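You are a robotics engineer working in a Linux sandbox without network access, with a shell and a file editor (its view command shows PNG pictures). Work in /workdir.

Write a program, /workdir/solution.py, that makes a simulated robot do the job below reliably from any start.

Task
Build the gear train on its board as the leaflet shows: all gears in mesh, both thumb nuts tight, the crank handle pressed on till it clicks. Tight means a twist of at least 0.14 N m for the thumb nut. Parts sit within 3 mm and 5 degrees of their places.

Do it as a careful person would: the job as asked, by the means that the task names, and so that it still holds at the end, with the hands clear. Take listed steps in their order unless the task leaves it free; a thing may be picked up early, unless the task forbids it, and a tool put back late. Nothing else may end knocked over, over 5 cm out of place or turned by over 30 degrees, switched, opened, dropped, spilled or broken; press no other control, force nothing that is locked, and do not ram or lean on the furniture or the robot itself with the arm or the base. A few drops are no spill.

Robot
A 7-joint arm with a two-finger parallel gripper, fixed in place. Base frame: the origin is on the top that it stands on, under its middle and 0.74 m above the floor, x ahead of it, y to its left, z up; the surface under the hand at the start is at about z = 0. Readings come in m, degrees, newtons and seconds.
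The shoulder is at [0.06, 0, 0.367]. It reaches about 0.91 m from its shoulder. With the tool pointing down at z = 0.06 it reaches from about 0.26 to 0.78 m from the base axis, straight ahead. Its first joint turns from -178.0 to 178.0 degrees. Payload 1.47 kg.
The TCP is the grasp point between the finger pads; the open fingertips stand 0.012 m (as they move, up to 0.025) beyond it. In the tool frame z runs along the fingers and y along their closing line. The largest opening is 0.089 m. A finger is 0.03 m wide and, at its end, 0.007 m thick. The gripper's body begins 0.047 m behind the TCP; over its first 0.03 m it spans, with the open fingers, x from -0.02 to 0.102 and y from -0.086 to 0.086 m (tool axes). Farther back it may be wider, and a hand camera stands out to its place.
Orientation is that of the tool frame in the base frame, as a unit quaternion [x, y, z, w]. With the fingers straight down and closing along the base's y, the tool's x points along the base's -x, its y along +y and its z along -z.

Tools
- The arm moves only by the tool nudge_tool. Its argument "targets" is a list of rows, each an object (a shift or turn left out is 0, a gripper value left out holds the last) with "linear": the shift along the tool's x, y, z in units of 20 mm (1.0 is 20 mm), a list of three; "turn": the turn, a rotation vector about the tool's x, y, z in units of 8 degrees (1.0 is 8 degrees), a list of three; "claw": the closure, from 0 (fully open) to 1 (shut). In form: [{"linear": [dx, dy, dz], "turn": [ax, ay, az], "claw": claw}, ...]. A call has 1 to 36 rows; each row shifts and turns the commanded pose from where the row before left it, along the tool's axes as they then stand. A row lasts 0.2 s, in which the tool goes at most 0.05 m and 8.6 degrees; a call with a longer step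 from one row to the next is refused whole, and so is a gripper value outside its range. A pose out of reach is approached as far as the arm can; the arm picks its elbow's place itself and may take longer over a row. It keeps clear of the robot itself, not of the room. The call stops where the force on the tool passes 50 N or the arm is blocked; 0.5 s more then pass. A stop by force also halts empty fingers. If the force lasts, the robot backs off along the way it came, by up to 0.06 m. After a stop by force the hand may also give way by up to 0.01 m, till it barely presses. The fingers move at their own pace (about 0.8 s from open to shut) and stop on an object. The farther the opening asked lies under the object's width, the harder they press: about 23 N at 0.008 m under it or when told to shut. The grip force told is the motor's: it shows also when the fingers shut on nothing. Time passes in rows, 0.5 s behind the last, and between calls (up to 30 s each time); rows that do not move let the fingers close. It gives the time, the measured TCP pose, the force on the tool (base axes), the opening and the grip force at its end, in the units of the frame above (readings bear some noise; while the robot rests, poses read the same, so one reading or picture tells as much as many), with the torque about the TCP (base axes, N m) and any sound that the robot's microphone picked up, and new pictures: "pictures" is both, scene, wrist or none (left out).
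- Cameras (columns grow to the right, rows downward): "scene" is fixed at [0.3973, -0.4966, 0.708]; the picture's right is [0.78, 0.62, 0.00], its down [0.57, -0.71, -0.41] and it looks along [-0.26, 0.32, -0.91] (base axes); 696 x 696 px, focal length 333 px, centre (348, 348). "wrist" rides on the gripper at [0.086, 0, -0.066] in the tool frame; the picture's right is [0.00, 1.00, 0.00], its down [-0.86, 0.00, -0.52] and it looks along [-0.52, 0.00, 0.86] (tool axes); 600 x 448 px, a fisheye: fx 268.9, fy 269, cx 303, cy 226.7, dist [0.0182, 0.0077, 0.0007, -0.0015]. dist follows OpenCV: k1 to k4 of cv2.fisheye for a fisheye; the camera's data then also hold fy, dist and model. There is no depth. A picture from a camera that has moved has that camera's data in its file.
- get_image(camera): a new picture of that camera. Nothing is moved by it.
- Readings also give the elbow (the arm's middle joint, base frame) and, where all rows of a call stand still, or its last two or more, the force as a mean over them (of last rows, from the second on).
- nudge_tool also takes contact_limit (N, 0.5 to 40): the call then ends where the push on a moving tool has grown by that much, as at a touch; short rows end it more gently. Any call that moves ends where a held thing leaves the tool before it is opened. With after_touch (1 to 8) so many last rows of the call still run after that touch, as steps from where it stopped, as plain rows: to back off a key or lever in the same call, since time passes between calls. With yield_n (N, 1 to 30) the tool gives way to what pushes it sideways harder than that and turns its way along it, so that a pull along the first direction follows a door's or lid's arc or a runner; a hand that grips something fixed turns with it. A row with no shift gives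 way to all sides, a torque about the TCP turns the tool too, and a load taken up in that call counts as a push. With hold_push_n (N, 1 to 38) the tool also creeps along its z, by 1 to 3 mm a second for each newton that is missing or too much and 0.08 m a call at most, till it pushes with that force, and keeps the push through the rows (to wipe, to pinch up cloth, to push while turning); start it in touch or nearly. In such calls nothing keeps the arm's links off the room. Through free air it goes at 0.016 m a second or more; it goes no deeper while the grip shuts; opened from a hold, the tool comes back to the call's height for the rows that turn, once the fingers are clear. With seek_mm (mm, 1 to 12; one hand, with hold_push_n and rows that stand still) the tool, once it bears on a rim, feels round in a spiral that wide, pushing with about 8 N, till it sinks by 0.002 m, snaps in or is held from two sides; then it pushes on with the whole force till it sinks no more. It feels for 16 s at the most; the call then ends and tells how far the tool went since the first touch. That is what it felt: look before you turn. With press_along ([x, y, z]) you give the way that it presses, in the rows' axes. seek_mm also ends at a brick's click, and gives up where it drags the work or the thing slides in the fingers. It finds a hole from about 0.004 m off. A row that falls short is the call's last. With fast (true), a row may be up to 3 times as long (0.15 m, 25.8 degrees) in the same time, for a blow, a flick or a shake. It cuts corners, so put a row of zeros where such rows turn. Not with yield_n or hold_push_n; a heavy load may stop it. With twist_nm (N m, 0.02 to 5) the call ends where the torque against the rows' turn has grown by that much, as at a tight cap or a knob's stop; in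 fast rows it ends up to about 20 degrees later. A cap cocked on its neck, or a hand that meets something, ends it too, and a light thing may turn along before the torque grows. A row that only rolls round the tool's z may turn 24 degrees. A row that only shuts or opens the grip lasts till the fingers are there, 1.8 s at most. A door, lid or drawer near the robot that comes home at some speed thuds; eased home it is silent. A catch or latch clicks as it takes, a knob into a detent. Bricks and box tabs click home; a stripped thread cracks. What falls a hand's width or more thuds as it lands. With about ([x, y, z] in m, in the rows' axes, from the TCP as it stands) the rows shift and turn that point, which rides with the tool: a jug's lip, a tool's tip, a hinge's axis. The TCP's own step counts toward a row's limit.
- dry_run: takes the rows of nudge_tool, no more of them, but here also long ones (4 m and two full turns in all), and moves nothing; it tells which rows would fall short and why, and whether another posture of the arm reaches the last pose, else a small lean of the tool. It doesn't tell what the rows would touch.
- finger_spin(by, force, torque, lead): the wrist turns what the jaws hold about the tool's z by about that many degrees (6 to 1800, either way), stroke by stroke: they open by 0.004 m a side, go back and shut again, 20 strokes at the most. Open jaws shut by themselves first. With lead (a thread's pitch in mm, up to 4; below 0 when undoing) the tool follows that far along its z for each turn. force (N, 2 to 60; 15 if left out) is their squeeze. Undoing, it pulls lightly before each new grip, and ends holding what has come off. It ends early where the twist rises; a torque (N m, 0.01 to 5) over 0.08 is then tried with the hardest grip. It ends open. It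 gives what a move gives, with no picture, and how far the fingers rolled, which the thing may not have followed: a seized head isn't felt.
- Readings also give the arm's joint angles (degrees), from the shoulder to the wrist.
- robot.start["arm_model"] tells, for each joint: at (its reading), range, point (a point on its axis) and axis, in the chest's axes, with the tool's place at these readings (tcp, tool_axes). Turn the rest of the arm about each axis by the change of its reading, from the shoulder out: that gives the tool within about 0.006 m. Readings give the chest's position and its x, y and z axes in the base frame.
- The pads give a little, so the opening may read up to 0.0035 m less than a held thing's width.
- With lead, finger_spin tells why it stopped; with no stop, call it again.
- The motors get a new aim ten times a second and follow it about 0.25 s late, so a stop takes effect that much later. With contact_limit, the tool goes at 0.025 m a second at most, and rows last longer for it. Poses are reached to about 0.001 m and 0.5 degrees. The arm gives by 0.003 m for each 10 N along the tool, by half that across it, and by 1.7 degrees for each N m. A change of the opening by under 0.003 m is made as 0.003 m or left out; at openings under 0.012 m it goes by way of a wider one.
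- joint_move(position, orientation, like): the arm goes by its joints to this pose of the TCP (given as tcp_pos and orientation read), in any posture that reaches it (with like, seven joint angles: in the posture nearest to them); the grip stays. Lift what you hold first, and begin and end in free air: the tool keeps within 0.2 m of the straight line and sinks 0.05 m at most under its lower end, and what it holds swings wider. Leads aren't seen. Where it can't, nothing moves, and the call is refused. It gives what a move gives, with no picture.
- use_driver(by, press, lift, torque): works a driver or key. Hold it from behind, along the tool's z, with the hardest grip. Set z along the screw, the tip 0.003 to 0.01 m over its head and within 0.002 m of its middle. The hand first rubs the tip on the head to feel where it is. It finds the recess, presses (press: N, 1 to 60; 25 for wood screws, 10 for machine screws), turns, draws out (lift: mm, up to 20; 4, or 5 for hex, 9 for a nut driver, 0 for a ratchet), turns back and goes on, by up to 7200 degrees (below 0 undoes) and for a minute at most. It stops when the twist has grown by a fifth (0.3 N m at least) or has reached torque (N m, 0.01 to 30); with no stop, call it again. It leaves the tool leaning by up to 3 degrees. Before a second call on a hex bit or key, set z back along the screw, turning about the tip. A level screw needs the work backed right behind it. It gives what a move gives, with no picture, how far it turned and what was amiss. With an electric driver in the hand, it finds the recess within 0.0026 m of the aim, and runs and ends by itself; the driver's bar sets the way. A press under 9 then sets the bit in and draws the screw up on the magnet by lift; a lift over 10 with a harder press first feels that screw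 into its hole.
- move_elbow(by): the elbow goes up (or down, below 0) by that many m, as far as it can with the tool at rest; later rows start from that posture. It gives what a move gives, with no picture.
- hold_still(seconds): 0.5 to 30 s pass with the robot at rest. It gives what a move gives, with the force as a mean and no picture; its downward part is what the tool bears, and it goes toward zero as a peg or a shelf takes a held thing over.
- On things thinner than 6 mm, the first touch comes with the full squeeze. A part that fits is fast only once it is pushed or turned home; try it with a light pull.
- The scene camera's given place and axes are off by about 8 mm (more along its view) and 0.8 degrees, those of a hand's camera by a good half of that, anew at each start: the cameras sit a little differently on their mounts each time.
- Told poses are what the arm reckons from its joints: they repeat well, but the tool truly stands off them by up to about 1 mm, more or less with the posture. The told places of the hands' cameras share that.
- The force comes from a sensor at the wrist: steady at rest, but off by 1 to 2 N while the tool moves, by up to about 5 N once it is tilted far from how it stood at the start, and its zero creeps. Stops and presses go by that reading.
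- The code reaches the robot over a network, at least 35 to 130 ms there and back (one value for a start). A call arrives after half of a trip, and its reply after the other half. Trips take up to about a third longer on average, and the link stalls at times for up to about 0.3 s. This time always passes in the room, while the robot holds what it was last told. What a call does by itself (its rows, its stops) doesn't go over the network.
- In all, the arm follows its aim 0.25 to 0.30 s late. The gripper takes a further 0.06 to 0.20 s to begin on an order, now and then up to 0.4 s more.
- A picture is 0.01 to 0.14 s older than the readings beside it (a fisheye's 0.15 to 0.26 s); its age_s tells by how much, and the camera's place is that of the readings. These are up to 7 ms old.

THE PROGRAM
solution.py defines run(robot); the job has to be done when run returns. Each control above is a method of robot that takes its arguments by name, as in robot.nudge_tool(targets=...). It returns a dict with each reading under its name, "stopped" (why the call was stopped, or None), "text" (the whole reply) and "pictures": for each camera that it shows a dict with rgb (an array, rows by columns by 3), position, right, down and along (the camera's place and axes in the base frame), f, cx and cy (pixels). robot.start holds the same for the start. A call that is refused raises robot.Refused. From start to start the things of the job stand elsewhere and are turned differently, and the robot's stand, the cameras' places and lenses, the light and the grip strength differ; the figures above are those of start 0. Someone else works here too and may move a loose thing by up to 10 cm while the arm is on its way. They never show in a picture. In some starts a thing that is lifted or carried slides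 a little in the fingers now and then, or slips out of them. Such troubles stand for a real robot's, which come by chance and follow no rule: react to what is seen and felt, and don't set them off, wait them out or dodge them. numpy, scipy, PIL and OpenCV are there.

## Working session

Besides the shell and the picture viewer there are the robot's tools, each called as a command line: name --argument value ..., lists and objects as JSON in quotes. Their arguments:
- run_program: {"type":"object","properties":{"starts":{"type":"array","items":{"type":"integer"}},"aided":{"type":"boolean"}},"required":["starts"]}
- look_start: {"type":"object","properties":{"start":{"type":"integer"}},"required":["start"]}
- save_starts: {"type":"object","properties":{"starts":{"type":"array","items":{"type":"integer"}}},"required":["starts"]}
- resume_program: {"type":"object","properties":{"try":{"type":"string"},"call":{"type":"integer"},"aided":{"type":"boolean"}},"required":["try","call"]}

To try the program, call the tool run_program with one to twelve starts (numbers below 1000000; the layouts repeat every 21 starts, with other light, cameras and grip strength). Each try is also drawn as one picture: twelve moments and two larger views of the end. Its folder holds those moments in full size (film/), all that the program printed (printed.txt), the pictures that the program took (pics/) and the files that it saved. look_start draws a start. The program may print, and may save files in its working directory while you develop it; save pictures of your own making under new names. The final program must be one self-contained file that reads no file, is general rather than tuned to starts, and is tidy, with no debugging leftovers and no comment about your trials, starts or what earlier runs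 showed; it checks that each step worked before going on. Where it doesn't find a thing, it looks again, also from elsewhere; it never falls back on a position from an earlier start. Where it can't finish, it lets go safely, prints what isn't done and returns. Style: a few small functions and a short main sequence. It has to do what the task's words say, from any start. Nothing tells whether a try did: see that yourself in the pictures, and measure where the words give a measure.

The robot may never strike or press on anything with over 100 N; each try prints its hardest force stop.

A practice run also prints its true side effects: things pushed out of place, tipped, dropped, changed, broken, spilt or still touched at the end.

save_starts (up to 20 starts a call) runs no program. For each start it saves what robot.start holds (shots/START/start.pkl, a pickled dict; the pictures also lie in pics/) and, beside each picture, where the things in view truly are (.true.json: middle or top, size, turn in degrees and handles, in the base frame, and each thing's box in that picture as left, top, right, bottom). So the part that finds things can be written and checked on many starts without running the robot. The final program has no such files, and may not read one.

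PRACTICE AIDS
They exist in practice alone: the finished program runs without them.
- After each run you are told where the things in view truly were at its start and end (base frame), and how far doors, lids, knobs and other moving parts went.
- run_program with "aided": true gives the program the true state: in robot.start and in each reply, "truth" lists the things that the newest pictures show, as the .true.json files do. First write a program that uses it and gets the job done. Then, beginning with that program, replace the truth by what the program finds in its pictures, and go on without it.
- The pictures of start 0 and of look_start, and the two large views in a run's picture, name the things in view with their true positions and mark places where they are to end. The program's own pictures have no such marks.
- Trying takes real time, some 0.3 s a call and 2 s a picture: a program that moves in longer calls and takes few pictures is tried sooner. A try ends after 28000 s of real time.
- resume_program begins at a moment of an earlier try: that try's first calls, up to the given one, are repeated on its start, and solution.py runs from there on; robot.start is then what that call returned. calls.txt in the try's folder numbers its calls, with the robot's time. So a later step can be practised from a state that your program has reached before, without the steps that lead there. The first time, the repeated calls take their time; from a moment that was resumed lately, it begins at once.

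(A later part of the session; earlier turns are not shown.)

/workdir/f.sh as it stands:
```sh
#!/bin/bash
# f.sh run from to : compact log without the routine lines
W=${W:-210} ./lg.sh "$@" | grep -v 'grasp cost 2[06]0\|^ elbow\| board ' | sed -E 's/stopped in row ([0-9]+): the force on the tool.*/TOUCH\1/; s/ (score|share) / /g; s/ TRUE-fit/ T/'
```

```bash
cd /workdir && cat src/h_detect.py src/h_fallen.py
```

```text
# ---------------------------------------------------------------- finding the parts

# Colours as log(red / green), log(blue / green) and log brightness, all less those of the table's wood.
TINTS = {"yellow": (0, -1.05, 0.05), "orange": (0.75, -0.33, 0.3), "red": (0.92, 0, 0), "blue": (-0.45, 1.0, -0.1),
         "teal": (-0.87, 0.23, -0.2), "green": (-1.05, -0.2, -0.13),
         "white": (-0.15, 0.23, 0.18), "grey": (-0.13, 0.23, -0.25), "black": (-0.08, 0.13, -0.75)}
FAMILIES = {("wood",): (0, 0), ("white", "grey", "black"): (-0.13, 0.2), ("yellow",): (0, -0.7),
            ("red", "orange"): (0.6, -0.1), ("blue",): (-0.3, 0.8), ("teal", "green"): (-0.6, 0.03)}


def family_of(colour):
    return [colour in colours for colours in FAMILIES].index(True)


def tint(colours):
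    red, green, blue = np.moveaxis(np.log(colours + 8), -1, 0)
    return np.stack([red - green, blue - green, np.maximum(np.maximum(red, green), blue)], -1)


def wood_tint(board, views):
    ring = apply(board, trace(oblong(0, 0, 400, 180), 4, 0)[:, :3])
    return np.median(np.vstack([tint(v.sample(v.project(ring)[None]))[0][v.shows(ring)] for v in views]), axis=0)


class Plan:
    """A picture laid onto the table, with each cell put into a family of colours."""
    CELL, REACH = 1.25, 260

    def __init__(self, scene, view):
        self.eye, self.low = view.pose[:3, 3], view.pose[:2, 3] + 100 * view.pose[:2, 2] - self.REACH
        colours, self.seen, self.points = plan_view(view, np.eye(4), self.low, self.low + 2 * self.REACH, self.CELL)
        self.tints = tint(colours) - np.float32(scene.wood)
        self.family = np.argmin([norm(self.tints[..., :2] - np.float32(hue), axis=-1) for hue in FAMILIES.values()], 0)
        wood = np.float32(self.seen & (self.family == 0))
        self.tints[..., 2] -= cv2.blur(self.tints[..., 2] * wood, (51, 51)) / (cv2.blur(wood, (51, 51)) + 1e-3)
        self.family[(self.family == 0) & (self.tints[..., 2] < -0.7)] = family_of("black")
        if scene.handle_on:  # the handle counts as a piece of the crank
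            yellow = self.family == family_of("yellow")
            self.family[yellow], self.tints[yellow] = family_of("red"), TINTS["red"]
        self.seen &= norm(self.points[..., :2] - self.eye[:2], axis=-1) < 1.4 * self.eye[2]
        self.seen[[0, -1]] = self.seen[:, [0, -1]] = False

    def mask(self, shape, pose, grow=0):
        """The cells that a shape hides."""
        mask = np.zeros(self.seen.shape, np.uint8)
        for outline in shape.shadow(pose, self.eye):
            cv2.fillConvexPoly(mask, np.int32((outline - self.low) / self.CELL * 16), 1, shift=4)
        return cv2.dilate(mask, np.ones((2 * grow + 1,) * 2)) > 0

    def sample(self, image, points):
        """The values of an image of cells at which rows of points are seen."""
        rays = points - self.eye
        cells = (self.eye[:2] - rays[..., :2] * self.eye[2] / rays[..., 2:].clip(max=-1) - self.low) / self.CELL
        return cv2.remap(np.float32(image), np.float32(cells), None, cv2.INTER_NEAREST)

    def vacant(self, part):
        """Whether bare table is seen in a part's place."""
        shape = part.kind.shape
        points = apply(part.pose, shape.middle + 0.8 * (shape.rims[:, :3] - shape.middle))
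        return self.sample(self.seen & (self.family == 0), points[None]).mean() >= 0.6

    def blobs(self, family, known):
        """Outlines of the patches of a family of colours."""
        mask = cv2.morphologyEx(np.uint8(known & (self.family == family)), cv2.MORPH_CLOSE, np.ones((3, 3)))
        outlines = cv2.findContours(mask, cv2.RETR_CCOMP, cv2.CHAIN_APPROX_NONE)[0]
        cv2.fillPoly(mask, [o for o in outlines if 0 < cv2.contourArea(o, True) * self.CELL ** 2 < 450], 1)
        mask = cv2.morphologyEx(mask, cv2.MORPH_OPEN, np.ones((3, 3)))
        outlines = cv2.findContours(mask, cv2.RETR_CCOMP, cv2.CHAIN_APPROX_NONE)[0]
        return [o for o in outlines if -12000 < cv2.contourArea(o, True) * self.CELL ** 2 < -150]

    def match(self, outline, known, part):
        """Slides a part to where its silhouette best covers a patch, and scores the overlap."""
        corner = outline.mean((0, 1)).round() - 80
        centre = self.low + (corner + 80) * self.CELL
        for _ in range(2):
            outlines = part.kind.shape.shadow(part.pose, self.eye)
            points = np.vstack(outlines)
            off = centre - (points.min(0) + points.max(0)) / 2
            part.frame = shift(*off * (1 - part.middle[2] / self.eye[2])) @ part.frame
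        blob, stencil = np.zeros((160, 160), np.float32), np.zeros((132, 132), np.float32)
        cv2.fillPoly(blob, [np.int32(outline - corner)], 1)
        for points in outlines:
            cv2.fillConvexPoly(stencil, np.int32(((points + off - self.low) / self.CELL - corner - 14) * 16), 1, shift=4)
        window = cv2.warpAffine(known, np.c_[np.eye(2), -corner], (160, 160))
        both, shown = (cv2.matchTemplate(image, stencil, cv2.TM_CCORR) for image in (blob * window, window))
        overlap = both / ((blob * window).sum() + (shown + stencil.sum()) / 2 - both + 1)
        y, x = np.unravel_index(overlap.argmax(), overlap.shape)
        part.frame = shift(*np.array([x - 14, y - 14]) * self.CELL * (1 - part.middle[2] / self.eye[2])) @ part.frame
        part.score = overlap.max()
        return part


def identify(scene, plan, known, outline, colours):
    """The part that best explains a patch."""
    blob = cv2.fillPoly(np.zeros(known.shape, np.uint8), [outline], 1)
    tints = plan.tints[blob > 0]
    seen = np.r_[np.median(tints[:, :2], axis=0), np.percentile(tints[:, 2], 65)]
    spot = plan.points[blob > 0].mean(0)
    rim, ring = (cv2.dilate(blob, np.ones((size, size))) > blob for size in (5, 13))
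    if (abs(apply(inv(scene.board), spot)[:2]) < SLAB.max(0)).all():
        spot[2] = BOARD_TOP
    elif (ring * known * (plan.family == 0)).sum() < 0.55 * (ring * known).sum():
        return None
    mixed = 1 - np.isin(plan.family[blob > 0], (0, family_of(colours[0]))).mean()
    flaw, parts = 0.7 * (1 - known[rim].mean()) + 1.5 * max(mixed - 0.22, 0), []
    for kind in KINDS.values():
        if kind.colour not in colours or kind.shape is (CRANK if scene.handle_on else WINDER):
            continue
        miss = norm((seen - TINTS[kind.colour]) * [1, 1, 1 if "grey" in colours else 0.3])
        for lying, rest in enumerate(kind.rests):
            part = Part(kind, shift(*spot), lying)
            if not part.capsized and 0.35 < blob.sum() / (plan.mask(kind.shape, part.pose).sum() + 1e-9) < 2:
                for yaw in range(0, rest.period, 15 if rest.period > 60 else 60):
                    parts.append(plan.match(outline, known, Part(kind, shift(*spot) @ turn(z=yaw), lying)))
                    parts[-1].score -= flaw + 0.4 * max(miss - 0.15, 0) + 0.06 * (lying != (kind.name == "handle"))
                    parts[-1].seen = seen  # DEV
    return max(parts, key=lambda part: part.score, default=None)


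def detect(scene, plan):
    """The loose parts that a picture shows."""
    known = plan.seen & ~plan.mask(PLATE, np.eye(4), 2)
    if len(scene.leaflets) == 1:
        known &= ~plan.mask(LEAFLET, scene.leaflets[0])
    for part in scene.built:
        known &= ~plan.mask(part.kind.shape, part.pose, 3)
    parts = []
    for family, colours in list(enumerate(FAMILIES))[1:]:
        here = np.float32(known & ~plan.mask(BOARD, scene.board, 2) if "grey" in colours else known)
        parts += [identify(scene, plan, here, outline, colours) for outline in plan.blobs(family, here > 0)]
    return [part for part in parts if part and part.score > 0.5]


def observe(scene, view):
    """Brings the list of loose parts up to date with a picture."""
    plan = Plan(scene, view)
    scene.bare[scene.cells(plan.points[plan.seen & (plan.family == 0)])] = True
    found = detect(scene, plan)
    for part in found:
        part.score -= norm(part.middle - plan.eye) / 2000
    parts = found + [part for part in scene.loose if not plan.vacant(part)]
    scene.loose = []
    for part in sorted(parts, key=lambda part: -part.score):
        if all(norm(part.middle - other.middle) > other.kind.shape.width / 2 + 8
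               or (part.kind is not other.kind and part.score > max(other.score - 0.1, 0.5)) for other in scene.loose):
            scene.loose.append(part)
    return found


def survey(arm, scene, kind=None):
    """Looks the table over, from where the hand is; with a kind, only till one of them is seen."""
    grid = scene.heights()
    spots = apply(scene.board, [(x, y, 0) for x in range(-570, 601, 90) for y in range(-300, 331, 90)])
    spots = spots[(grid[scene.cells(spots)] < 60) & (spots[:, 0] > -40) & (norm(spots - SHOULDER, axis=1) < 920)]
    while len(spots) and not any(part.kind is kind and part.score > 0.45 for part in scene.loose):
        nearest = norm(spots - arm.pose[:3, 3], axis=1).argmin()
        aim = (spots[nearest] + spots[norm(spots - spots[nearest], axis=1) < 200].mean(0)) / 2
        view, spots = view_of(arm, scene, aim, 270), np.delete(spots, nearest, 0)
        if view:
            keep(view, 's')  # DEV
            observe(scene, view)
            around = spots[:, None] + np.insert(disc(55)[::6], 2, 0, axis=1)
            spots = spots[~(view.shows(around).all(1) & (norm(spots - view.pose[:3, 3], axis=1) < 330))]


def find_leaflet(scene):
    """Fits the leaflet's footprint to the place behind the board where no bare table was seen."""
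    x, y = np.meshgrid(np.arange(-224, 225, 2.0), np.arange(-14, 160, 2.0))
    outside = np.float32(np.maximum(abs(x) - 210, -y) > 0)
    inside = np.float32(np.maximum(abs(x) - 210, -y) > -14) - outside
    x, y = np.meshgrid(np.arange(-334, 335, 2.0), np.arange(-114, 200, 2.0))
    results = []
    for frame in (scene.board @ shift(0, 222) @ turn(z=yaw) for yaw in range(-20, 21)):
        bare = np.float32(scene.bare[scene.cells(apply(frame, np.c_[x.ravel(), y.ravel(), 0 * x.ravel()]))])
        score = cv2.matchTemplate(bare.reshape(x.shape), outside / outside.sum() - inside / inside.sum(), cv2.TM_CCORR)
        _, most, _, (column, row) = cv2.minMaxLoc(score)
        results.append((most, frame @ shift(2 * column - 110, 2 * row - 100)))
    score, pose = best(results)
    print('leaflet', score, (inv(scene.board) @ pose)[:2, 3], heading(inv(scene.board) @ pose))  # DEV
    if score > 0.4:
        scene.leaflets = [pose]


def look_over(arm):
    """Finds the board, the loose parts and the leaflet."""
    board, views = find_board(arm)
    scene = Scene(board, wood_tint(board, views))
    for view in views:
        observe(scene, view)
    survey(arm, scene)
    find_leaflet(scene)
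    return scene


# ---------------------------------------------------------------- measuring

def refine(views, shape, base, tail, spread, reaches=(6, 4, 3, 2, 1.5), give=0.25):
    """Moves base so that the shape at base @ tail fits the pictures; gives the share that fits and the new base.

    Blur and chamfers change how large a thing looks, so the fit may swell the shape by about give."""
    def model(x):
        swell = shift(*shape.middle) @ np.diag([1 + (x[6] - 0.08) / shape.radius] * 3 + [1]) @ shift(*-shape.middle)
        return [(view, view.pose, base @ motion(x) @ tail @ swell, shape.edges) for view in views]

    x, share = fit(model, [*spread, give], reaches)
    refine.swell = x[6]  # DEV
    return share, base @ motion(x)


def best(results):
    return max(results, key=lambda result: result[0])


def measure(view, part, slack, rise, turned=60):
    """Fits a resting part to a picture; it may be off by slack sideways, by rise in height, and turned."""
    def merit(result):
        crown = refine([view], shape.crown, result[1], tail, [0.2, 0.2, 0.1, 0, 0, 0], [1.5, 1.5])[0] if shape.crown else 0
        return result[0] + crown / 2

    shape, tail, period = part.kind.shape, part.rest.pose, part.rest.period
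    share, frame = refine([view], shape, part.frame, tail, [slack, slack, rise, 0, 0, 8 * (period > 60)])
    spread = [slack / 6, slack / 6, rise / 4, 0, 0, 3 * (period > 15)]
    if period == 60:
        frame = max((refine([view], shape, frame @ turn(z=yaw), tail, spread, [2, 1.5])
                     for yaw in range(1 - turned // 2, turned // 2, 4)), key=merit)[1]
    share, part.frame = refine([view], shape, frame, tail, spread, [2, 1.5])
    return share


def level_fits(scene, views, kind, pose):
    """Fits a part, at about a pose, in each way that it could rest flat on what is under it."""
    middle = apply(pose, kind.shape.middle)
    floors = {0, BOARD_TOP, *scene.heights()[scene.cells(apply(pose, kind.shape.rims[:, :3]))]}
    for floor, (lying, rest) in itertools.product(floors, enumerate(kind.rests)):
        for yaw in range(0, rest.period, 30 if rest.period > 60 else 60):
            part = Part(kind, turn(z=heading(pose) + yaw), lying, 0.6)
            part.frame = shift(*(middle - part.middle)[:2], floor) @ part.frame
            if abs(part.middle[2] - middle[2]) < 7 and part.capsized == (tilt(pose) > 120):
                yield np.mean([measure(view, part, 2, 0) for view in views]), part


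def board_in(view, scene):
    """The small move that takes the board to where this picture shows it."""
    x, share = fit(lambda x: [(view, view.pose, scene.board @ motion(x), board_edges)], [1, 1, 0.5, 0, 0, 0.2], [4, 3, 2, 1.5])
    print('    board', round(share, 2), x[:3])  # DEV
    return scene.board @ motion(x) @ inv(scene.board) if share > 0.25 else np.eye(4)


def hole_shows(view, handle, height):
    """Whether the handle's end at that height has a dark middle."""
    rings = [np.insert(disc(radius), 2, height, axis=1) for radius in (0.5, 1.5, 2.5, 5.5)]
    light = view.sample(view.project(apply(handle.pose, rings)))[..., :2].mean(-1)
    middle, rim = light[:3].min(), np.percentile(light[3], 30)
    print('    hole', height, middle / rim)  # DEV
    return middle < 0.8 * rim


def orient(arm, scene, handle):
    """Turns the frame of a lying handle so that its foot has the hole; tells whether a standing one is upside down."""
    if not handle.lying:
        view = arm.look()
        return measure(view, handle, 1, 0.5) > 0.3 and hole_shows(view, handle, HANDLE.top)
    for _ in range(2):
        view = view_of(arm, scene, handle.middle, 170, heading(handle.frame), 25)
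        if view and measure(view, handle, 1, 0.5) > 0.3 and apply(inv(handle.frame), view.pose[:3, 3])[0] > 70:
            keep(view, 'hole', handle)  # DEV
            handle.frame = handle.frame @ turn(z=0 if hole_shows(view, handle, 0) else 180)
            return False
        handle.frame = handle.frame @ turn(z=180)
    raise Trouble("the ends of the handle cannot be seen")


def locate(arm, scene, kind):
    """Finds a loose part of a kind and measures it from close by."""
    lost = None
    for attempt in range(6):
        if not any(part.kind is kind for part in scene.loose):
            survey(arm, scene, kind)
        guess = max((part for part in scene.loose if part.kind is kind), default=None,
                    key=lambda part: min(part.score, 0.5) - polar(part.frame)[0] / 1e4)
        if guess is None:
            break
        view = view_of(arm, scene, guess.middle, 170, polar(guess.frame)[1] + 110 * wrap(attempt, 3) if attempt else None)
        for part in observe(scene, view) if view else ():
            if part.kind is kind and norm(part.middle - guess.middle) < 30:
                share = measure(view, part, 3, 0.2)
                if share < 0.55:
                    share, other = best([(share, part), *level_fits(scene, [view], kind, part.pose)])
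                    scene.loose, part = [other if each is part else each for each in scene.loose], other
                print('  located', kind.name, part.lying, 'score %.2f share %.2f' % (part.score, share), part.middle, heading(part.frame))  # DEV
                keep(view, 'near', part)  # DEV
                if share > 0.35:
                    return part
        for part in scene.loose:
            if part.kind is kind and norm(part.middle - guess.middle) < 30:
                part.score, lost = part.score - 0.15, part
        scene.loose = [part for part in scene.loose if part.score > 0.25]
    scene.fallen = lost or Part(kind, scene.shaft(np.random.randint(5)))
    raise Trouble(f"no {kind.name} was found")




# ---------------------------------------------------------------- finding a part that has fallen

class Clues:
    """What a picture says about a missing part: votes are 1 where it may be seen, -1 where it cannot be."""

    def __init__(self, scene, view, kind):
        view.pose = inv(board_in(view, scene)) @ view.pose
        self.view, plan, family = view, Plan(scene, view), family_of(kind.colour)
        like, face = plan.family == family, plan.mask(FACE, scene.board)
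        hidden = ~plan.seen | plan.mask(PLATE, np.eye(4), 2) | plan.mask(LEAFLET, scene.leaflets[0])
        covered = plan.mask(FITTINGS, scene.board, 2)
        if family == family_of("grey") and (face & like & ~hidden).any():  # the board is a bluer grey than the parts
            blueness = cv2.GaussianBlur(plan.tints[..., 1] - plan.tints[..., 0], (0, 0), 1)
            covered |= plan.mask(BOARD, scene.board, 2) & ~face
            like &= ~covered & (~face | (blueness < np.median(blueness[face & like & ~hidden]) - 0.06))
        for part in scene.built + scene.loose:
            mask = plan.mask(part.kind.shape, part.pose, 2)
            hidden, covered = hidden | (mask & (family_of(part.kind.colour) == family)), covered | mask
        like = cv2.morphologyEx(np.uint8(like & ~hidden), cv2.MORPH_OPEN, np.ones((3, 3)))
        like = cv2.morphologyEx(cv2.morphologyEx(like, cv2.MORPH_CLOSE, np.ones((7, 7))), cv2.MORPH_OPEN, np.ones((6, 6)))
        self.plan, self.votes = plan, np.float32(np.where(like, 1, np.where(hidden, 0, np.where(covered, -0.2, -1))))

    def around(self, points, size):
        """The mean vote round where each point would be seen."""
        return self.plan.sample(cv2.blur(self.votes, (size, size)), points)

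    def of(self, shape, pose):
        """The sum of the votes for a shape at a pose, and their number."""
        votes = self.votes[self.plan.mask(shape, pose)]
        return votes.sum(), len(votes)


def likely_places(clues, kind, near):
    """The middles of the places at which all pictures show something like the part; the best first."""
    x, y, z = np.meshgrid(*[np.arange(-200, 201, 4.0)] * 2, np.arange(5, 115, 4.0))
    points = np.stack([x + near[0], y + near[1], z], -1).reshape(101, -1, 3)
    votes = np.mean([clue.around(points, int(kind.shape.width * 0.7)) for clue in clues], 0)
    while votes.max() > 0.25:
        close = norm(points - points[np.unravel_index(votes.argmax(), votes.shape)], axis=-1) < 1.5 * kind.shape.radius + 10
        yield points[close & (votes > 0.7 * votes.max())].mean(0)
        votes[close] = 0


def fit_outline(clues, kind, place):
    """The pose near a place at which a part's outline gets most votes, by random steps from many starts."""
    shape, dice = kind.shape, np.random.default_rng(0)

    def rated(centre):
        pose = centre @ shift(*-shape.middle)
        return (sum(clue.of(shape, pose)[0] for clue in clues) if tilt(pose) < 110 else -np.inf), centre

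    def improved(result, steps, size):
        for scale in np.geomspace(size, size / 3, steps):
            move = dice.normal(0, scale, 6) * np.repeat([1, 90 / shape.radius], 3) * np.repeat(dice.permutation([0, 1]), 3)
            result = best([result, rated(shift(*move[:3]) @ result[1] @ turn(*move[3:]))])
        return result

    results = [rated(shift(*place) @ turn(z=dice.uniform(0, 360)) @ turn(x=dice.uniform(0, 100)) @ turn(z=dice.uniform(0, 360)))
               for _ in range(200)]
    for count, steps, size in ((16, 40, 4), (4, 150, 2)):
        results = [improved(result, steps, size) for result in sorted(results, key=lambda result: -result[0])[:count]]
    pose = best(results)[1] @ shift(*-shape.middle)
    votes, count = np.sum([clue.of(shape, pose) for clue in clues], 0)
    return votes / max(count, 1), pose


def right_side(views, gear, pose):
    """A gear's outline does not tell which side is up; its crown does, by showing."""
    shares = [max(refine([view], gear.crown, pose @ turn(z=yaw), np.eye(4), [2, 2, 1, 0, 0, 4], (5, 3, 2, 1.5))[0]
                  for yaw in range(0, 60, 8)) for view in views]
    print('    crown', np.array(shares))  # DEV
    return pose if np.mean(shares) > 0.22 else pose @ shift(z=5) @ turn(x=180) @ shift(z=-5)


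def resting(scene, views, kind, pose):
    """The part at about a pose: flat on what is under it, unless the edges in the pictures show that it leans."""
    shape = kind.shape
    if kind.name.endswith("gear"):
        pose = right_side(views, shape, pose)
    results = list(level_fits(scene, views, kind, pose))
    share, centre = best([refine(views, shape, pose @ shift(*shape.middle) @ turn(z=yaw), shift(*-shape.middle), [2, 2, 2, 4, 4, 4])
                          for yaw in range(0, 60 if kind.rests[0].period == 60 else 1, 4)])
    pose = centre @ shift(*-shape.middle) if share > 0.35 else pose
    lying = len(kind.rests) > 1 and bool(tilt(pose) > 50)
    frames = [pose @ turn(z=spin) @ inv(kind.rests[lying].pose) for spin in range(0, 360 if 50 < tilt(pose) < 120 else 1, 3)]
    print('    level', np.sort([r[0] for r in results])[::-1][:4], 'free %.2f' % share)  # DEV
    return best(results + [(max(share - 0.1, 0.45), Part(kind, min(frames, key=tilt), lying, 0.6))])[1]


def search(arm, scene, kind, near):
    """Looks from three sides for a part that may have come to rest anyhow; gives None where it is not seen."""
    views = [view_of(arm, scene, [*near[:2], 30], 220, polar(shift(*near))[1] + side, 10) for side in (100, 0, -100)]
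    for view in filter(None, views): keep(view, 'search')  # DEV
    dev_search(arm, scene, kind, near)  # DEV
    clues = [Clues(scene, view, kind) for view in views if view]
    places = itertools.islice(likely_places(clues, kind, near), 3) if len(clues) > 1 else []
    share, pose = best([(0, None)] + [fit_outline(clues, kind, place) for place in places])
    print('  searched', kind.name, 'share %.2f' % share, *([] if pose is None else [apply(pose, kind.shape.middle), 'tilt %.0f' % tilt(pose), dev_truth(clues[0].view, kind, pose)]))  # DEV
    return resting(scene, [clue.view for clue in clues], kind, pose) if share > 0.4 else None
```

```bash
cd /workdir && cat src/i_plan.py src/j_hand.py
```

```text
# ---------------------------------------------------------------- choosing grasps

PLAY = 11  # the fingers pass a part this much wider than they hold it
LEANS = sorted(range(-65, 50, 5), key=abs)
# The tool's pose at the pick and where it goes in from, the width held, and the part's pose in the tool's frame.
Grasp = collections.namedtuple("Grasp", "tool entry width inside")


def hold_pose(hold, yaw, lean):
    """The tool's pose in the frame that the part rests in."""
    aside = np.clip(lean / 2.5, -9, 9)
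    edge = hold.floor + (17 - abs(aside)) * np.sin(np.radians(abs(lean)))
    return shift(hold.x, 0, edge) @ downward(yaw, lean) @ shift(-aside, 0, hold.deeper - fingertip(hold.width))


class Planner:
    """Rates poses of the hand by their room and by the arm's posture."""

    def __init__(self, scene):
        self.scene, self.grid, self.known = scene, scene.heights(), {}
        self.robot = np.where(np.isin(self.grid, [top for _, _, top in PLATE.solids]), self.grid, -99)

    def short(self, tool, width, margin=2, tuck=0.0):
        """How much higher than the pose the hand has to stay."""
        return max(0.4 - self.scene.gap(self.grid, tool, hand_points(round(width + PLAY), margin), tuck), 0)

    @staticmethod
    def key(tool, width):
        return *np.round(tool[:3, 3] / 2), *np.round(tool[:3, :2].ravel() * 30), width

    def cost(self, tool, width, hover, drop=0.0):
        """The cost of coming down to a pose by hover, and letting go at most drop above it."""
        key = self.key(tool, width)
            short = self.short(tool, width) if tool[2, 2] < -0.4 else np.inf
            self.known[key] = np.inf if short > drop else (
                short + sum(cost for margin, cost in ((5, 20), (10, 6)) if self.short(tool, width, margin) > short + 2)
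                + max(strain(self.scene, self.grid, shift(z=up) @ tool) for up in (short, hover)) / 2
                + 40 * (polar(tool)[0] < 330 and self.scene.gap(self.robot, tool, hand_points(round(width + PLAY), 17)) < 15)
                + abs(wrap(heading(tool) - polar(tool)[1])) / 15)

    def goal(self, goals, inside, width, hover, drop):
        """The cheapest of the goals for a held part, with its cost."""
        return min(((self.cost(goal @ inv(inside), width, hover, drop), goal) for goal in goals), key=lambda c: c[0])

    def grasp(self, part, holds, goals, hover, drop, leans=LEANS):
        """The cheapest way to take a part to one of the goals, or None."""
        least, chosen = 260.0, None
        for lean, (rank, hold) in itertools.product(leans, enumerate(holds)):
            for yaw in hold.yaws if abs(lean) + 15 * rank < least else ():
                tool = entry = part.frame @ hold_pose(hold, yaw, lean)
                cost = abs(lean) + 15 * rank + self.cost(tool, hold.width, 40)
                if cost == np.inf and polar(tool)[0] < 300 and not self.short(tool, hold.width, 2, 72):
                    entry = min((tool @ shift(z=-back) for back in (35, 55, 75)), key=lambda pose: self.cost(pose, hold.width, 40))
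                    cost = abs(lean) + 15 * rank + 30 + self.cost(entry, hold.width, 40) + strain(self.scene, self.grid, tool)
                if cost < least:
                    cost += self.goal(goals, inv(tool) @ part.pose, hold.width, hover, drop)[0]
                    if cost < least:
                        least, chosen = cost, Grasp(tool, entry, hold.width, inv(tool) @ part.pose)
        print('    grasp cost', round(least), chosen and (round(180 - tilt(chosen.tool)), round(wrap(heading(chosen.tool) - polar(chosen.tool)[1])), chosen.width))  # DEV
        return chosen


def free_spots(scene, kind, near):
    """Poses on bare table, within easy reach, at which a part could stand."""
    room = cv2.distanceTransform(np.uint8(cv2.morphologyEx(np.uint8(scene.bare), cv2.MORPH_CLOSE, np.ones((5, 5)))
                                          & (scene.heights() == 0)), cv2.DIST_L2, 3) * scene.CELL
    spots = np.array([(SHOULDER[0] + r * np.cos(a), r * np.sin(a), 0)
                      for r in range(300, 600, 20) for a in np.radians(np.arange(-90, 91, 3))])
    room = room[scene.cells(spots)] - kind.shape.radius
    cost = (norm(spots - near, axis=1) / 4 + abs(norm(spots[:, :2] - SHOULDER[:2], axis=1) - 470) / 2
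            + 4 * (65 - room).clip(0) + 1e6 * (room < 15))
    while cost.min() < 1e6:
        spot = spots[cost.argmin()]
        cost[norm(spots - spot, axis=1) < 70] = 1e6
        yield [shift(*spot) @ turn(z=yaw) for yaw in range(0, 360, 15)]


# ---------------------------------------------------------------- handling parts

class Held:
    """A part between the fingers; inside is its pose in the tool's frame."""

    def __init__(self, kind, inside, width):
        self.kind, self.inside, self.width = kind, inside, width

    def check(self, arm):
        if abs(arm.opening - self.width) > 4.5:
            raise Trouble(f"the {self.kind.name} is not in the fingers")

    def carry(self, arm, scene, goal, height, down_to=None):
        """Takes the part to that height over a goal."""
        tool = goal @ inv(self.inside)
        then = [] if down_to is None else between(shift(z=height) @ tool, shift(z=down_to) @ tool)
        travel(arm, scene, shift(z=height) @ tool, None, apply(self.inside, self.kind.shape.rims[::3, :3]), then)
        self.check(arm)

    def measure(self, view):
        """Finds how the part sits in the fingers now; it may have slid or swung between the pads."""
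        pads = view.tool @ shift(np.clip(self.inside[0, 3], -6, 6), 0, fingertip(self.width) - 6)
        shape, tail = self.kind.shape, inv(pads) @ view.tool @ self.inside
        share, base = refine([view], shape, pads, tail, [0.7, 0.4, 0.4, 0.5, 0.5, 2], (5, 3, 2, 1.5))
        results = [(share - 0.2 * (norm((base - pads)[:3, 3]) > 1.2), base, refine.swell)]
        for swing in (0, -8, 8, -16, 16, -25, 25):
            share, base = refine([view], shape, pads @ turn(y=swing), tail, [1, 0.4, 3, 0.5, 4 if swing else 0.5, 2],
                                 (10, 7, 5, 3, 2, 1.5), 0.04)
            results.append((share - (0.1 if swing else 0.06), base, refine.swell))
        share, base, swell = best(results)
        change = inv(self.inside) @ inv(view.tool) @ base @ tail  # DEV
        print('    in hand', np.array([r[0] for r in results]), (inv(view.tool) @ base @ tail - self.inside)[:3, 3], rotvec(inv(pads) @ base), 'swell %.2f' % swell, dev_truth(view, self.kind, base @ tail))  # DEV
        keep(view, 'held', (self.kind.name, view.tool @ self.inside, base @ tail))  # DEV
        if share > 0.2:
            self.inside = inv(view.tool) @ base @ tail


def take(arm, planner, part, holds, goals, hover, drop, leans=LEANS):
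    """Picks up a part so that it can go to one of the goals; tells whether the arm has a way to do that."""
    scene, top = planner.scene, np.vstack(part.kind.shape.corners(part.pose))[:, 2].max()
    scene.loose = [other for other in scene.loose if norm(other.middle - part.middle) > 15] + [part]
    for _ in range(40):
        grasp = planner.grasp(part, holds, goals, hover, drop, leans)
        if grasp is None:
            break
        above = shift(*part.frame[:3, 2] * max(top + 32 - grasp.entry[2, 3], 15)) @ grasp.entry
        way = between(above, grasp.entry, 2.5) + between(grasp.entry, grasp.tool, 2.5)
        poses = passage(arm, scene, above, grasp.width + PLAY, then=way[::-6][::-1])
        if poses:
            travel(arm, scene, above, grasp.width + PLAY, poses=poses)
            pick(arm, scene, part, grasp, above, way)
            return True
        planner.known[planner.key(grasp.entry, grasp.width)] = np.inf
    return False


def pick(arm, scene, part, grasp, above, way):
    """Goes down the way from above, grips the part and lifts it."""
    arm.settle(above)
    slack = arm.goal @ inv(above)
    if not arm.follow([slack @ pose for pose in way], contact_limit=8) and norm((arm.pose - grasp.tool)[:3, 3]) > 2.5:
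        say(arm, '    pick stopped')  # DEV
        scene.barred.append(grasp.entry)
        arm.follow([grasp.entry, above] if arm.pose[2, 3] < grasp.entry[2, 3] else [above])
        raise Trouble(f"something is in the way of the {part.kind.name}")
    arm.grip(0)
    say(arm, '    gripped')  # DEV
    scene.loose.remove(part)
    if arm.opening < 3:
        arm.move(above)
        raise Trouble(f"the {part.kind.name} is no longer where it was")
    inside = inv(arm.pose) @ part.pose
    inside[1, 3] = grasp.inside[1, 3]
    arm.held = Held(part.kind, inside, grasp.width)
    arm.follow(between(arm.goal, grasp.entry, 6) + between(grasp.entry, shift(z=12) @ grasp.entry, 6))
    arm.held.check(arm)


def lower(arm, height, step=1.0):
    """Brings the held part's foot down to a height; gives what is left after a touch."""
    if (arm.pose @ arm.held.inside)[2, 3] > height:
        arm.rise(height - (arm.pose @ arm.held.inside)[2, 3], step, contact_limit=5 + step)
    left = (arm.pose @ arm.held.inside)[2, 3] - height
    say(arm, '    lowered to %.1f, left %.1f' % (height, left))  # DEV
    arm.held.check(arm)
    return left


def release(arm, over=0):
    """Lets go and lifts the fingertips clear, to over a height at least."""
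    arm.grip(arm.held.width + PLAY)
    arm.held = None
    arm.rise(max(25, over + 30 - arm.goal[2, 3]), 6)


def set_down(arm, scene, frames, lying=False):
    """Puts the held part on the table at the handiest of the frames."""
    held, planner = arm.held, Planner(scene)
    rest = held.kind.rests[lying].pose
    cost, goal = planner.goal([frame @ rest for frame in frames], held.inside, held.width, 40, 20)
    if cost == np.inf:
        raise Trouble(f"the {held.kind.name} cannot be set down there")
    held.carry(arm, scene, goal, 25, 0)
    lower(arm, goal[2, 3] + planner.short(goal @ inv(held.inside), held.width) - 0.3, 1.5)
    release(arm)
    scene.loose.append(Part(held.kind, goal @ inv(rest), lying, 0.9))


def let_go(arm, scene):
    """Frees the hand after a mishap; what it still holds is stood on the table."""
    if arm.held and arm.opening > 3:
        arm.held.width = arm.opening + 1
        for goals in itertools.islice(free_spots(scene, arm.held.kind, arm.pose[:3, 3]), 6):
            with contextlib.suppress(Trouble):
                return set_down(arm, scene, goals)
        with contextlib.suppress(Trouble):
            lower(arm, 0)
        release(arm)
    elif arm.held:
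        scene.fallen, arm.held = Part(arm.held.kind, arm.pose @ arm.held.inside), None


def restand(arm, scene, part, inverted=False):
    """Stands a part upright on a free spot; if it is badly placed for that, it is laid there the right way first."""
    planner, holds = Planner(scene), part.rest.holds
    spots = list(itertools.islice(free_spots(scene, part.kind, part.middle), 3))
    drop = 3 if part.kind.shape.top > 20 else 18
    for frames in spots * (not inverted):
        if take(arm, planner, part, holds[:2] if part.lying else holds, frames, 40, drop):
            return set_down(arm, scene, frames)
    for frames in spots * (part.lying or inverted):
        rest = part.kind.rests[True]
        handy = [frame for frame in frames[::2] if inverted
                 or planner.grasp(Part(part.kind, frame, True), holds[:2], frames, 40, drop, (-60, 30))]
        if handy and take(arm, planner, part, holds, [frame @ rest.pose for frame in handy], 40, 8):
            return set_down(arm, scene, handy, True)
    raise Trouble(f"the {part.kind.name} cannot be grasped where it is")


def turn_over(arm, scene, gear):
    """Stands an upside-down gear on its rim, leaning so that it settles upright; one without room is only moved."""
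    planner, holds = Planner(scene), gear.rest.holds
    spots = list(itertools.islice(free_spots(scene, gear.kind, gear.middle), 3))
    for frames in spots:
        tipped = [frame @ shift(z=38) @ turn(y=73) @ turn(z=yaw) for frame in frames for yaw in TENTHS]
        if take(arm, planner, gear, holds[:1], tipped, 40, 12, [-60]):
            return set_down(arm, scene, tipped)
    for frames in spots[::-1]:
        if take(arm, planner, gear, holds[1:], [frame @ gear.rest.pose for frame in frames], 40, 8):
            return set_down(arm, scene, frames, True)
    raise Trouble(f"the {gear.kind.name} cannot be grasped where it is")


def retrieve(arm, scene):
    """Finds the part that fell, and sets it on the table unless it has come to rest there the right way up."""
    for _ in range(4):
        scene.loose = [part for part in scene.loose if part is not scene.fallen]
        part = scene.fallen = search(arm, scene, scene.fallen.kind, scene.fallen.middle)
        if part is None:
            break
        if part.frame[2, 3] < 2 and tilt(part.frame) < 5 and not part.capsized:
            scene.loose.append(part)
            break
        print('    resting', part.lying, part.frame[:3, 3], 'tilt %.0f' % tilt(part.frame))  # DEV
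        (turn_over if part.capsized else restand)(arm, scene, part)
        scene.fallen = scene.loose[-1]
    scene.fallen = None
```

```bash
cd /workdir && cat src/k_build.py; cat devlog.py; cat chk.py; cat ed.py; cat g.sh
```

```text
# ---------------------------------------------------------------- building

# A part goes onto a shaft with its foot at a height, turned to about yaw, so that it suits its mate.
Step = collections.namedtuple("Step", "name shaft foot yaw mate", defaults=(0.0, None))
STEPS = (Step("short spacer", 2, 21), Step("medium spacer", 3, 21), Step("long spacer", 4, 21),
         Step("pinion", 0, 21), Step("blue gear", 1, 21, 42, "pinion"), Step("red gear", 2, 32.5, 37, "blue gear"),
         Step("green gear", 3, 44, 15, "red gear"), Step("output gear", 4, 55.5, 0, "green gear"),
         Step("medium spacer", 1, 43), Step("short spacer", 2, 54.5), Step("bridge bar", 2, 66),
         Step("thumb nut", 1, 76.5), Step("thumb nut", 3, 76.5),
         Step("handle", None, 9.8), Step("crank with handle", 0, 68, 180, "pinion"),
         Step("pointer", 4, 67.5, 0, "output gear"))

PLAYS = {"crank with handle": 8, "pointer": 3}  # how far they can be turned into line once they are on
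LEAD, TORQUE = 1.25, 0.2  # the thumb nuts' pitch, and the twist in N m that they are tightened to


def seats(scene, step):
    """The poses that the part may end in, and how far above them it starts to go on."""
    if step.name == "handle":
        return [step.mate.frame @ shift(28, 0, step.foot) @ turn(z=yaw) for yaw in range(0, 360, 15)], 12
    yaw, top = step.yaw, SHAFT_TOPS[1 if step.name == "bridge bar" else step.shaft]
    if step.mate:
        turned = heading(inv(scene.board) @ step.mate.pose)
        if step.name.endswith("gear"):
            yaw += wrap(6 - 0.4 * turned - yaw, 12)
        else:
            yaw, top = yaw + wrap(turned - yaw, 60), 79.5
    return [scene.shaft(step.shaft, step.foot) @ turn(z=yaw + more)
            for more in range(0, 360, KINDS[step.name].rests[0].period)], top - step.foot


def inspect(arm, scene, part, turned=10):
    """Looks at a part on the board, from more sides unless it is seen in its place; gives the part as it was seen."""
    seen = None
    for side in (90, -90, 0):
        view = view_of(arm, scene, part.middle, 170, heading(scene.board) + side, 5)
        if view:
            view.pose = inv(board_in(view, scene)) @ view.pose
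            trials = [Part(part.kind, shift(z=lift) @ part.frame) for lift in (0, 5, 10, 16)]
            results = [(measure(view, trial, 0.1, 1.5, turned), trial) for trial in trials]
            share, found = best([(0, part)] + [result for result in results if result[1].frame[2, 3] > part.frame[2, 3] - 2.5])
            print('  inspected', part.kind.name, 'share %.2f' % share, (inv(part.frame) @ found.frame)[:3, 3], 'yaw %.1f' % heading(inv(scene.board) @ found.frame), dev_truth(view, part.kind, found.pose))  # DEV
            keep(view, 'seat', found)  # DEV
            seen = found if share > 0.45 else seen
            if seen and seen.frame[2, 3] < part.frame[2, 3] + 2.2:
                break
    return seen


def crank_in(view, crank):
    """The small move that takes the loose crank to where this picture shows it."""
    seen = Part(crank.kind, crank.frame)
    share = measure(view, seen, 1.5, 0.2)
    print('    crank', round(share, 2), (inv(crank.frame) @ seen.frame @ shift(28))[:3, 3] - [28, 0, 0], dev_truth(view, crank.kind, seen.pose)); keep(view, 'crank', seen)  # DEV
    if share < 0.3:
        raise Trouble("the crank is no longer where it was")
    return seen.frame @ inv(crank.frame)


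def align(arm, scene, step, goals, depth):
    """Brings the held part just over its shaft by the picture; gives its seat and how low the hand can take it."""
    held, planner, moved = arm.held, Planner(scene), np.inf
    if step.name == "handle":  # the camera has to see the crank
        goals = [goal for goal in goals if abs(wrap(heading(goal @ inv(held.inside)) - heading(step.mate.frame))) > 80]
    for _ in range(4):
        cost, goal = planner.goal(goals, held.inside, held.width, depth + 12, max(depth - 8, 0))
        tool = goal @ inv(held.inside)
        if cost == np.inf or arm.opening > held.width + 1.0 or (step.name == "thumb nut" and tilt(tool) < 176):
            break
        short = planner.short(tool, held.width)
        if moved < 3:
            arm.settle(shift(z=depth + 2) @ offset @ tool)
            return goal, short
        held.carry(arm, scene, goal, depth + 12, short)
        view, before = arm.look(), held.inside
        held.check(arm)
        held.measure(view)
        offset = crank_in(view, step.mate) if step.name == "handle" else board_in(view, scene)
        moved = max(norm(rotvec(inv(before) @ held.inside)) / 2, norm((before - held.inside)[:3, 3]))
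    raise Trouble(f"the {step.name} has slid in the fingers")


def feel(arm, push):
    """Feels round for the hole and pushes the held part down as far as it goes."""
    down = (inv(arm.pose)[:3, :3] @ [0, 0, -1]).tolist()
    arm.follow([arm.goal] * 3, hold_push_n=push, seek_mm=3, press_along=down)
    say(arm, '    felt')  # DEV
    arm.goal = arm.pose


def enter(arm, scene, step):
    """Starts the held part onto its shaft; gives its seat and how low the hand can take it."""
    goals, depth = seats(scene, step)
    way = 2.5 if step.name == "thumb nut" else min(depth - 3, 8)
    for attempt in range(3):
        goal, short = align(arm, scene, step, goals, depth)
        height = goal[2, 3] + depth - way
        left = lower(arm, height)
        if left > 1.5 and attempt:
            feel(arm, 4)
            left = (arm.pose @ arm.held.inside)[2, 3] - height
        if left < 1.5:
            return goal, goal[2, 3] + short
        arm.rise(8, 3)
    raise Trouble(f"the {step.name} does not go onto its shaft")


def twist(arm, angle):
    """Turns the held part about its shaft."""
    axis = shift(*(arm.pose @ arm.held.inside)[:3, 3])
    arm.move(axis @ turn(z=angle) @ inv(axis) @ arm.goal)


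def slide_down(arm, step, height):
    """Takes the held part down its shaft, turning it to and fro where it catches; tells whether it got there."""
    lower(arm, height + (12 if step.name.endswith(("gear", "bar")) else 4), 2.5)
    for angle in (3, -6, 9, -12, 6):
        if lower(arm, height) < 1.5:
            return True
        if step.name in ("handle", "bridge bar"):
            break
        twist(arm, angle)
    return False


def wind(arm, angle, step):
    """Turns the tool clockwise; tells whether the twist rose to the tightening torque."""
    arm.follow(between(arm.goal, arm.goal @ turn(z=angle), angle=step), twist_nm=TORQUE)
    return "torque" in str(arm.reply["stopped"])


def tighten(arm, seat):
    """Sets the held nut on its thread and turns it down, a third of a turn at a time; tells whether it got tight."""
    held = arm.held
    lower(arm, (arm.pose @ held.inside)[2, 3] - 4, 0.7)
    axis, azimuth = (arm.pose @ held.inside)[:2, 3], polar(arm.pose)[1]
    heights = (arm.pose[2, 3] - 0.7 - LEAD / 3 * np.arange(24)).clip(seat[2, 3] + 2.5 + fingertip(held.width))
    for stroke, height in enumerate(heights):
        arm.grip(held.width + PLAY)
        arm.move(shift(*axis, height) @ downward(azimuth + 60 + wrap(heading(arm.pose) - azimuth, 60)))
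        arm.grip(0)
        held.check(arm)
        if wind(arm, 120, 8 if stroke < 15 else 2) and wind(arm, 10, 0.5):
            say(arm, '    tight after %d' % stroke)  # DEV
            return True
    return False


def take_straight(arm, scene, step, part):
    """Picks up a part so that it can go straight to its place; tells whether there is a way to do that."""
    goals, depth = seats(scene, step)
    leans = [0] if step.name == "thumb nut" else [lean for lean in LEANS if abs(lean) <= 35]
    return take(arm, Planner(scene), part, part.rest.holds[:1], goals, depth + 12, max(depth - 9, 0), leans)


def fetch(arm, scene, step):
    """Picks up the step's part so that it can be put on; one that lies badly is stood up elsewhere first."""
    for _ in range(5):
        part = locate(arm, scene, KINDS[step.name])
        inverted = step.name == "handle" and orient(arm, scene, part)
        if not (part.lying or inverted) and take_straight(arm, scene, step, part):
            return
        restand(arm, scene, part, inverted)
    raise Trouble(f"the {step.name} cannot be held the right way")


def install(arm, scene, step):
    """Puts a part on the board and checks it; one that sits too high is taken up and put on again."""
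    mate = next((part for part in scene.built if part.kind.name == step.mate), None)
    step = step._replace(mate=mate)
    if mate and not step.name.endswith("gear"):
        mate.frame = mate.frame @ turn(z=heading(inv(mate.frame) @ (inspect(arm, scene, mate, 60) or mate).frame))
    fetch(arm, scene, step)
    for _ in range(3):
        seat, height = enter(arm, scene, step)
        felt = tighten(arm, seat) if step.name == "thumb nut" else slide_down(arm, step, height)
        if felt and step.name in PLAYS:
            angle = np.clip(wrap(step.yaw - heading(inv(scene.board) @ seat)), -PLAYS[step.name], PLAYS[step.name])
            twist(arm, angle)
            seat = seat @ turn(z=angle)
        release(arm, SHAFT_TOPS[step.shaft])
        part = Part(KINDS[step.name], seat)
        scene.built.append(part)
        found = inspect(arm, scene, part, 60 if step.name == "thumb nut" else 10) or (felt and part)
        if found and found.frame[2, 3] < seat[2, 3] + 2.2:
            part.frame = seat @ turn(z=heading(inv(seat) @ found.frame))
            return
        scene.built.remove(part)
        if not (found and take_straight(arm, scene, step, found)):
            break
    raise Trouble(f"the {step.name} is not in its place")


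def pressing_pose(arm, scene, name):
    """Finds the crank and the pose of the shut fingers just over its pin; it is moved where there is no room for that."""
    for _ in range(3):
        crank = locate(arm, scene, KINDS[name])
        top = crank.frame @ shift(28, 0, WINDER.top + 6 + fingertip(0))
        cost, tool = Planner(scene).goal([top @ downward(yaw) for yaw in range(105, 256, 15)], np.eye(4), 17, 30, 0)
        print('    pressing cost', cost)  # DEV
        if cost < 25:
            return crank, tool
        restand(arm, scene, crank)
    raise Trouble("there is no room round the crank")


def snap_on(arm, scene, step):
    """Sets the handle on the crank's pin, with the table to back the crank, and presses it till it clicks."""
    if not scene.handle_on:
        crank = pressing_pose(arm, scene, "crank")[0]
        step = step._replace(mate=crank)
        fetch(arm, scene, step)
        arm.clicked = False
        slide_down(arm, step, enter(arm, scene, step)[1] + 2)
        release(arm)
        scene.loose = [part for part in scene.loose if part.kind is not crank.kind]
        scene.loose.append(Part(KINDS["crank with handle"], crank.frame, score=0.6))
        scene.handle_on = True
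    try:
        tool = pressing_pose(arm, scene, "crank with handle")[1]
    except Trouble:
        scene.handle_on = arm.clicked
        raise
    travel(arm, scene, shift(z=8) @ tool, 0, then=between(tool, shift(z=-10) @ tool))
    for force in (24, 32, 40):
        if not arm.clicked:
            arm.settle(tool)
            arm.rise(-22, 0.7, contact_limit=force)
            say(arm, '    pressed %d' % force)  # DEV
            arm.move(tool, 2)
    if not arm.clicked:
        raise Trouble("the handle does not click")


def persist(arm, scene, step):
    """Tries a step till it is done; tells whether it is."""
    for attempt in range(8):
        scene.barred = scene.barred if attempt % 4 else []
        print('STEP', step.name, step.shaft, attempt, 't', arm.reply['time_s']); dev_state(arm, scene)  # DEV
        try:
            if scene.fallen:
                retrieve(arm, scene)
            (snap_on if step.name == "handle" else install)(arm, scene, step)
            return True
        except (Trouble, arm.robot.Refused) as trouble:
            print(f"Setback: {trouble}")
            say(arm, '   ')  # DEV
            let_go(arm, scene)
    return False


def run(robot):
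    dev_start(robot)  # DEV
    arm, todo = Arm(robot), list(STEPS)
    with contextlib.suppress(Trouble, robot.Refused):
        scene = look_over(arm)
        while todo and persist(arm, scene, todo[0]):
            todo.pop(0)
        travel(arm, scene, scene.home(), 89)
    print("Not done: " + ", ".join(step.name for step in todo) if todo else "The gear train is built.")
    dev_end(arm, scene)  # DEV


# ---------------------------------------------------------------- DEV ONLY
import json as _json, time as _time
from PIL import Image as _Image
np.set_printoptions(precision=2, suppress=True, linewidth=200)
def say(arm, tag=''):
    r = arm.reply
    extra = [l for l in r['text'].split('\n') if l.split(':')[0] not in ('time_s','tcp_pos','orientation','wrist_force','wrist_torque','grip_width','finger_force','joint angles','elbow','chest position','chest axes') and not l.startswith('joints allow') and 'picture' not in l]
    e = inv(arm.goal) @ arm.pose
    print(tag, 't', r['time_s'], 'p', arm.pose[:3, 3], 'e', e[:3, 3], rotvec(e).round(1), 'F', r['wrist_force'], 'T', r['wrist_torque'], 'w', round(arm.opening, 1), r['finger_force'], 'q', np.round(arm.joints).astype(int).tolist(), '|', ' / '.join(extra))
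_N=[0]
def keep(view, tag, what=None):
    c = {k: (v.tolist() if hasattr(v, 'tolist') else v) for k, v in view.lens.items() if k != 'rgb'}
    _N[0]+=1; name='x_%03d_%s'%(_N[0],tag)
    _Image.fromarray(view.lens['rgb']).save(name+'.png')
    if view.tool is not None:
        c['tcp'] = (view.tool[:3, 3] / 1000).tolist(); c['quat'] = Rotation.from_matrix(view.tool[:3, :3]).as_quat().tolist(); c['grip'] = view.opening / 1000
    if isinstance(what, Part): what=(what.kind.name, what.pose)
    if what: c['what']=[what[0]]+[p.tolist() for p in what[1:]]
    c['pose'] = view.pose.tolist()
    _json.dump(c, open(name+'.json', 'w'))
    if what: print('      ->',name)
def dev_start(robot):
    import sys
    global _out,_robot
    class _R: last_truth=None
    _robot=_R(); _read=Arm.read
    def read(self,reply):
        if reply.get('truth'): _robot.last_truth=reply['truth']
        _read(self,reply)
    Arm.read=read
    _out=sys.stdout; sys.stdout=open('log.txt','w',buffering=1)
def dev_state(arm, scene):
    import pickle
    _N[0]+=0
    pickle.dump(dict(t=arm.reply['time_s'],mount=arm.mount,board=scene.board,leaflets=scene.leaflets,wood=scene.wood,bare=np.packbits(scene.bare),loose=[(p.kind.name,p.frame,p.lying,p.score) for p in scene.loose],built=[(p.kind.name,p.frame) for p in scene.built]),open('state_%04d.pkl'%arm.reply['time_s'],'wb'))
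def dev_end(arm, scene):
    import sys
    sys.stdout.flush(); sys.stdout=_out
    L=open('log.txt').read().split('\n')
    print('built',len(scene.built),'|',' | '.join(l[:70] for l in L if l.startswith(('Setback','Not done')))[:600])
def dev_truth(view, kind, pose):
    T=_robot.last_truth
    if not T: return ''
    T=T['things'] if isinstance(T,dict) else T
    c=apply(pose,kind.shape.middle)
    t=min(T,key=lambda t:norm(np.multiply(t['centre'],1000)-c))
    return 'TRUE-fit %s tilt %s/%.0f'%((view.tool[:3,:3].T@(np.multiply(t['centre'],1000)-c)).round(1),t['tilt'],tilt(pose))
def dev_search(arm, scene, kind, near):
    import pickle
    T=_robot.last_truth; T=T and (T['things'] if isinstance(T,dict) else T)
    pickle.dump(dict(n=_N[0],kind=kind.name,near=near,truth=T,handle_on=scene.handle_on,mount=arm.mount,board=scene.board,leaflets=scene.leaflets,wood=scene.wood,bare=np.packbits(scene.bare),loose=[(p.kind.name,p.frame,p.lying,p.score) for p in scene.loose],built=[(p.kind.name,p.frame) for p in scene.built]),open('search_%03d.pkl'%_N[0],'wb'))
"""chk.py RUN : one line per start with setbacks"""
import sys,glob,re
for d in sorted(glob.glob(f'/workdir/runs/{sys.argv[1]}_start*'),key=lambda d:int(d.split('start')[-1])):
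    L=open(d+'/log.txt').read().split('\n'); out=[]; step=''
    for l in L:
        if l.startswith('STEP'): step=l
        if l.startswith(('Setback','Not done','The gear')): out.append(('[%s] '%step[5:] if l[0]=='S' else '')+l.replace('Setback: ','')[:60])
    print(d.split('/')[-1],' | '.join(out)[:900])
def sub(path, *pairs):
    path='/workdir/src/'+path; s=open(path).read()
    for a,b in zip(pairs[::2],pairs[1::2]):
        assert s.count(a)==1,(path,s.count(a),a[:70])
        s=s.replace(a,b)
    open(path,'w').write(s)
def span(path, start, end, new):
    path='/workdir/src/'+path; s=open(path).read()
    a=s.index(start); b=s.index(end,a+1) if end else len(s)
    open(path,'w').write(s[:a]+new+s[b:])
#!/bin/bash
W=${W:-250} ./f.sh "$@" | sed 's/would fall short: //; s/the arm would meet the robot.s body/BODY/; s/ reaches the last pose//; s/ degrees//g; s/ about the base axes//; s/ it does with the tool turned by//'
```

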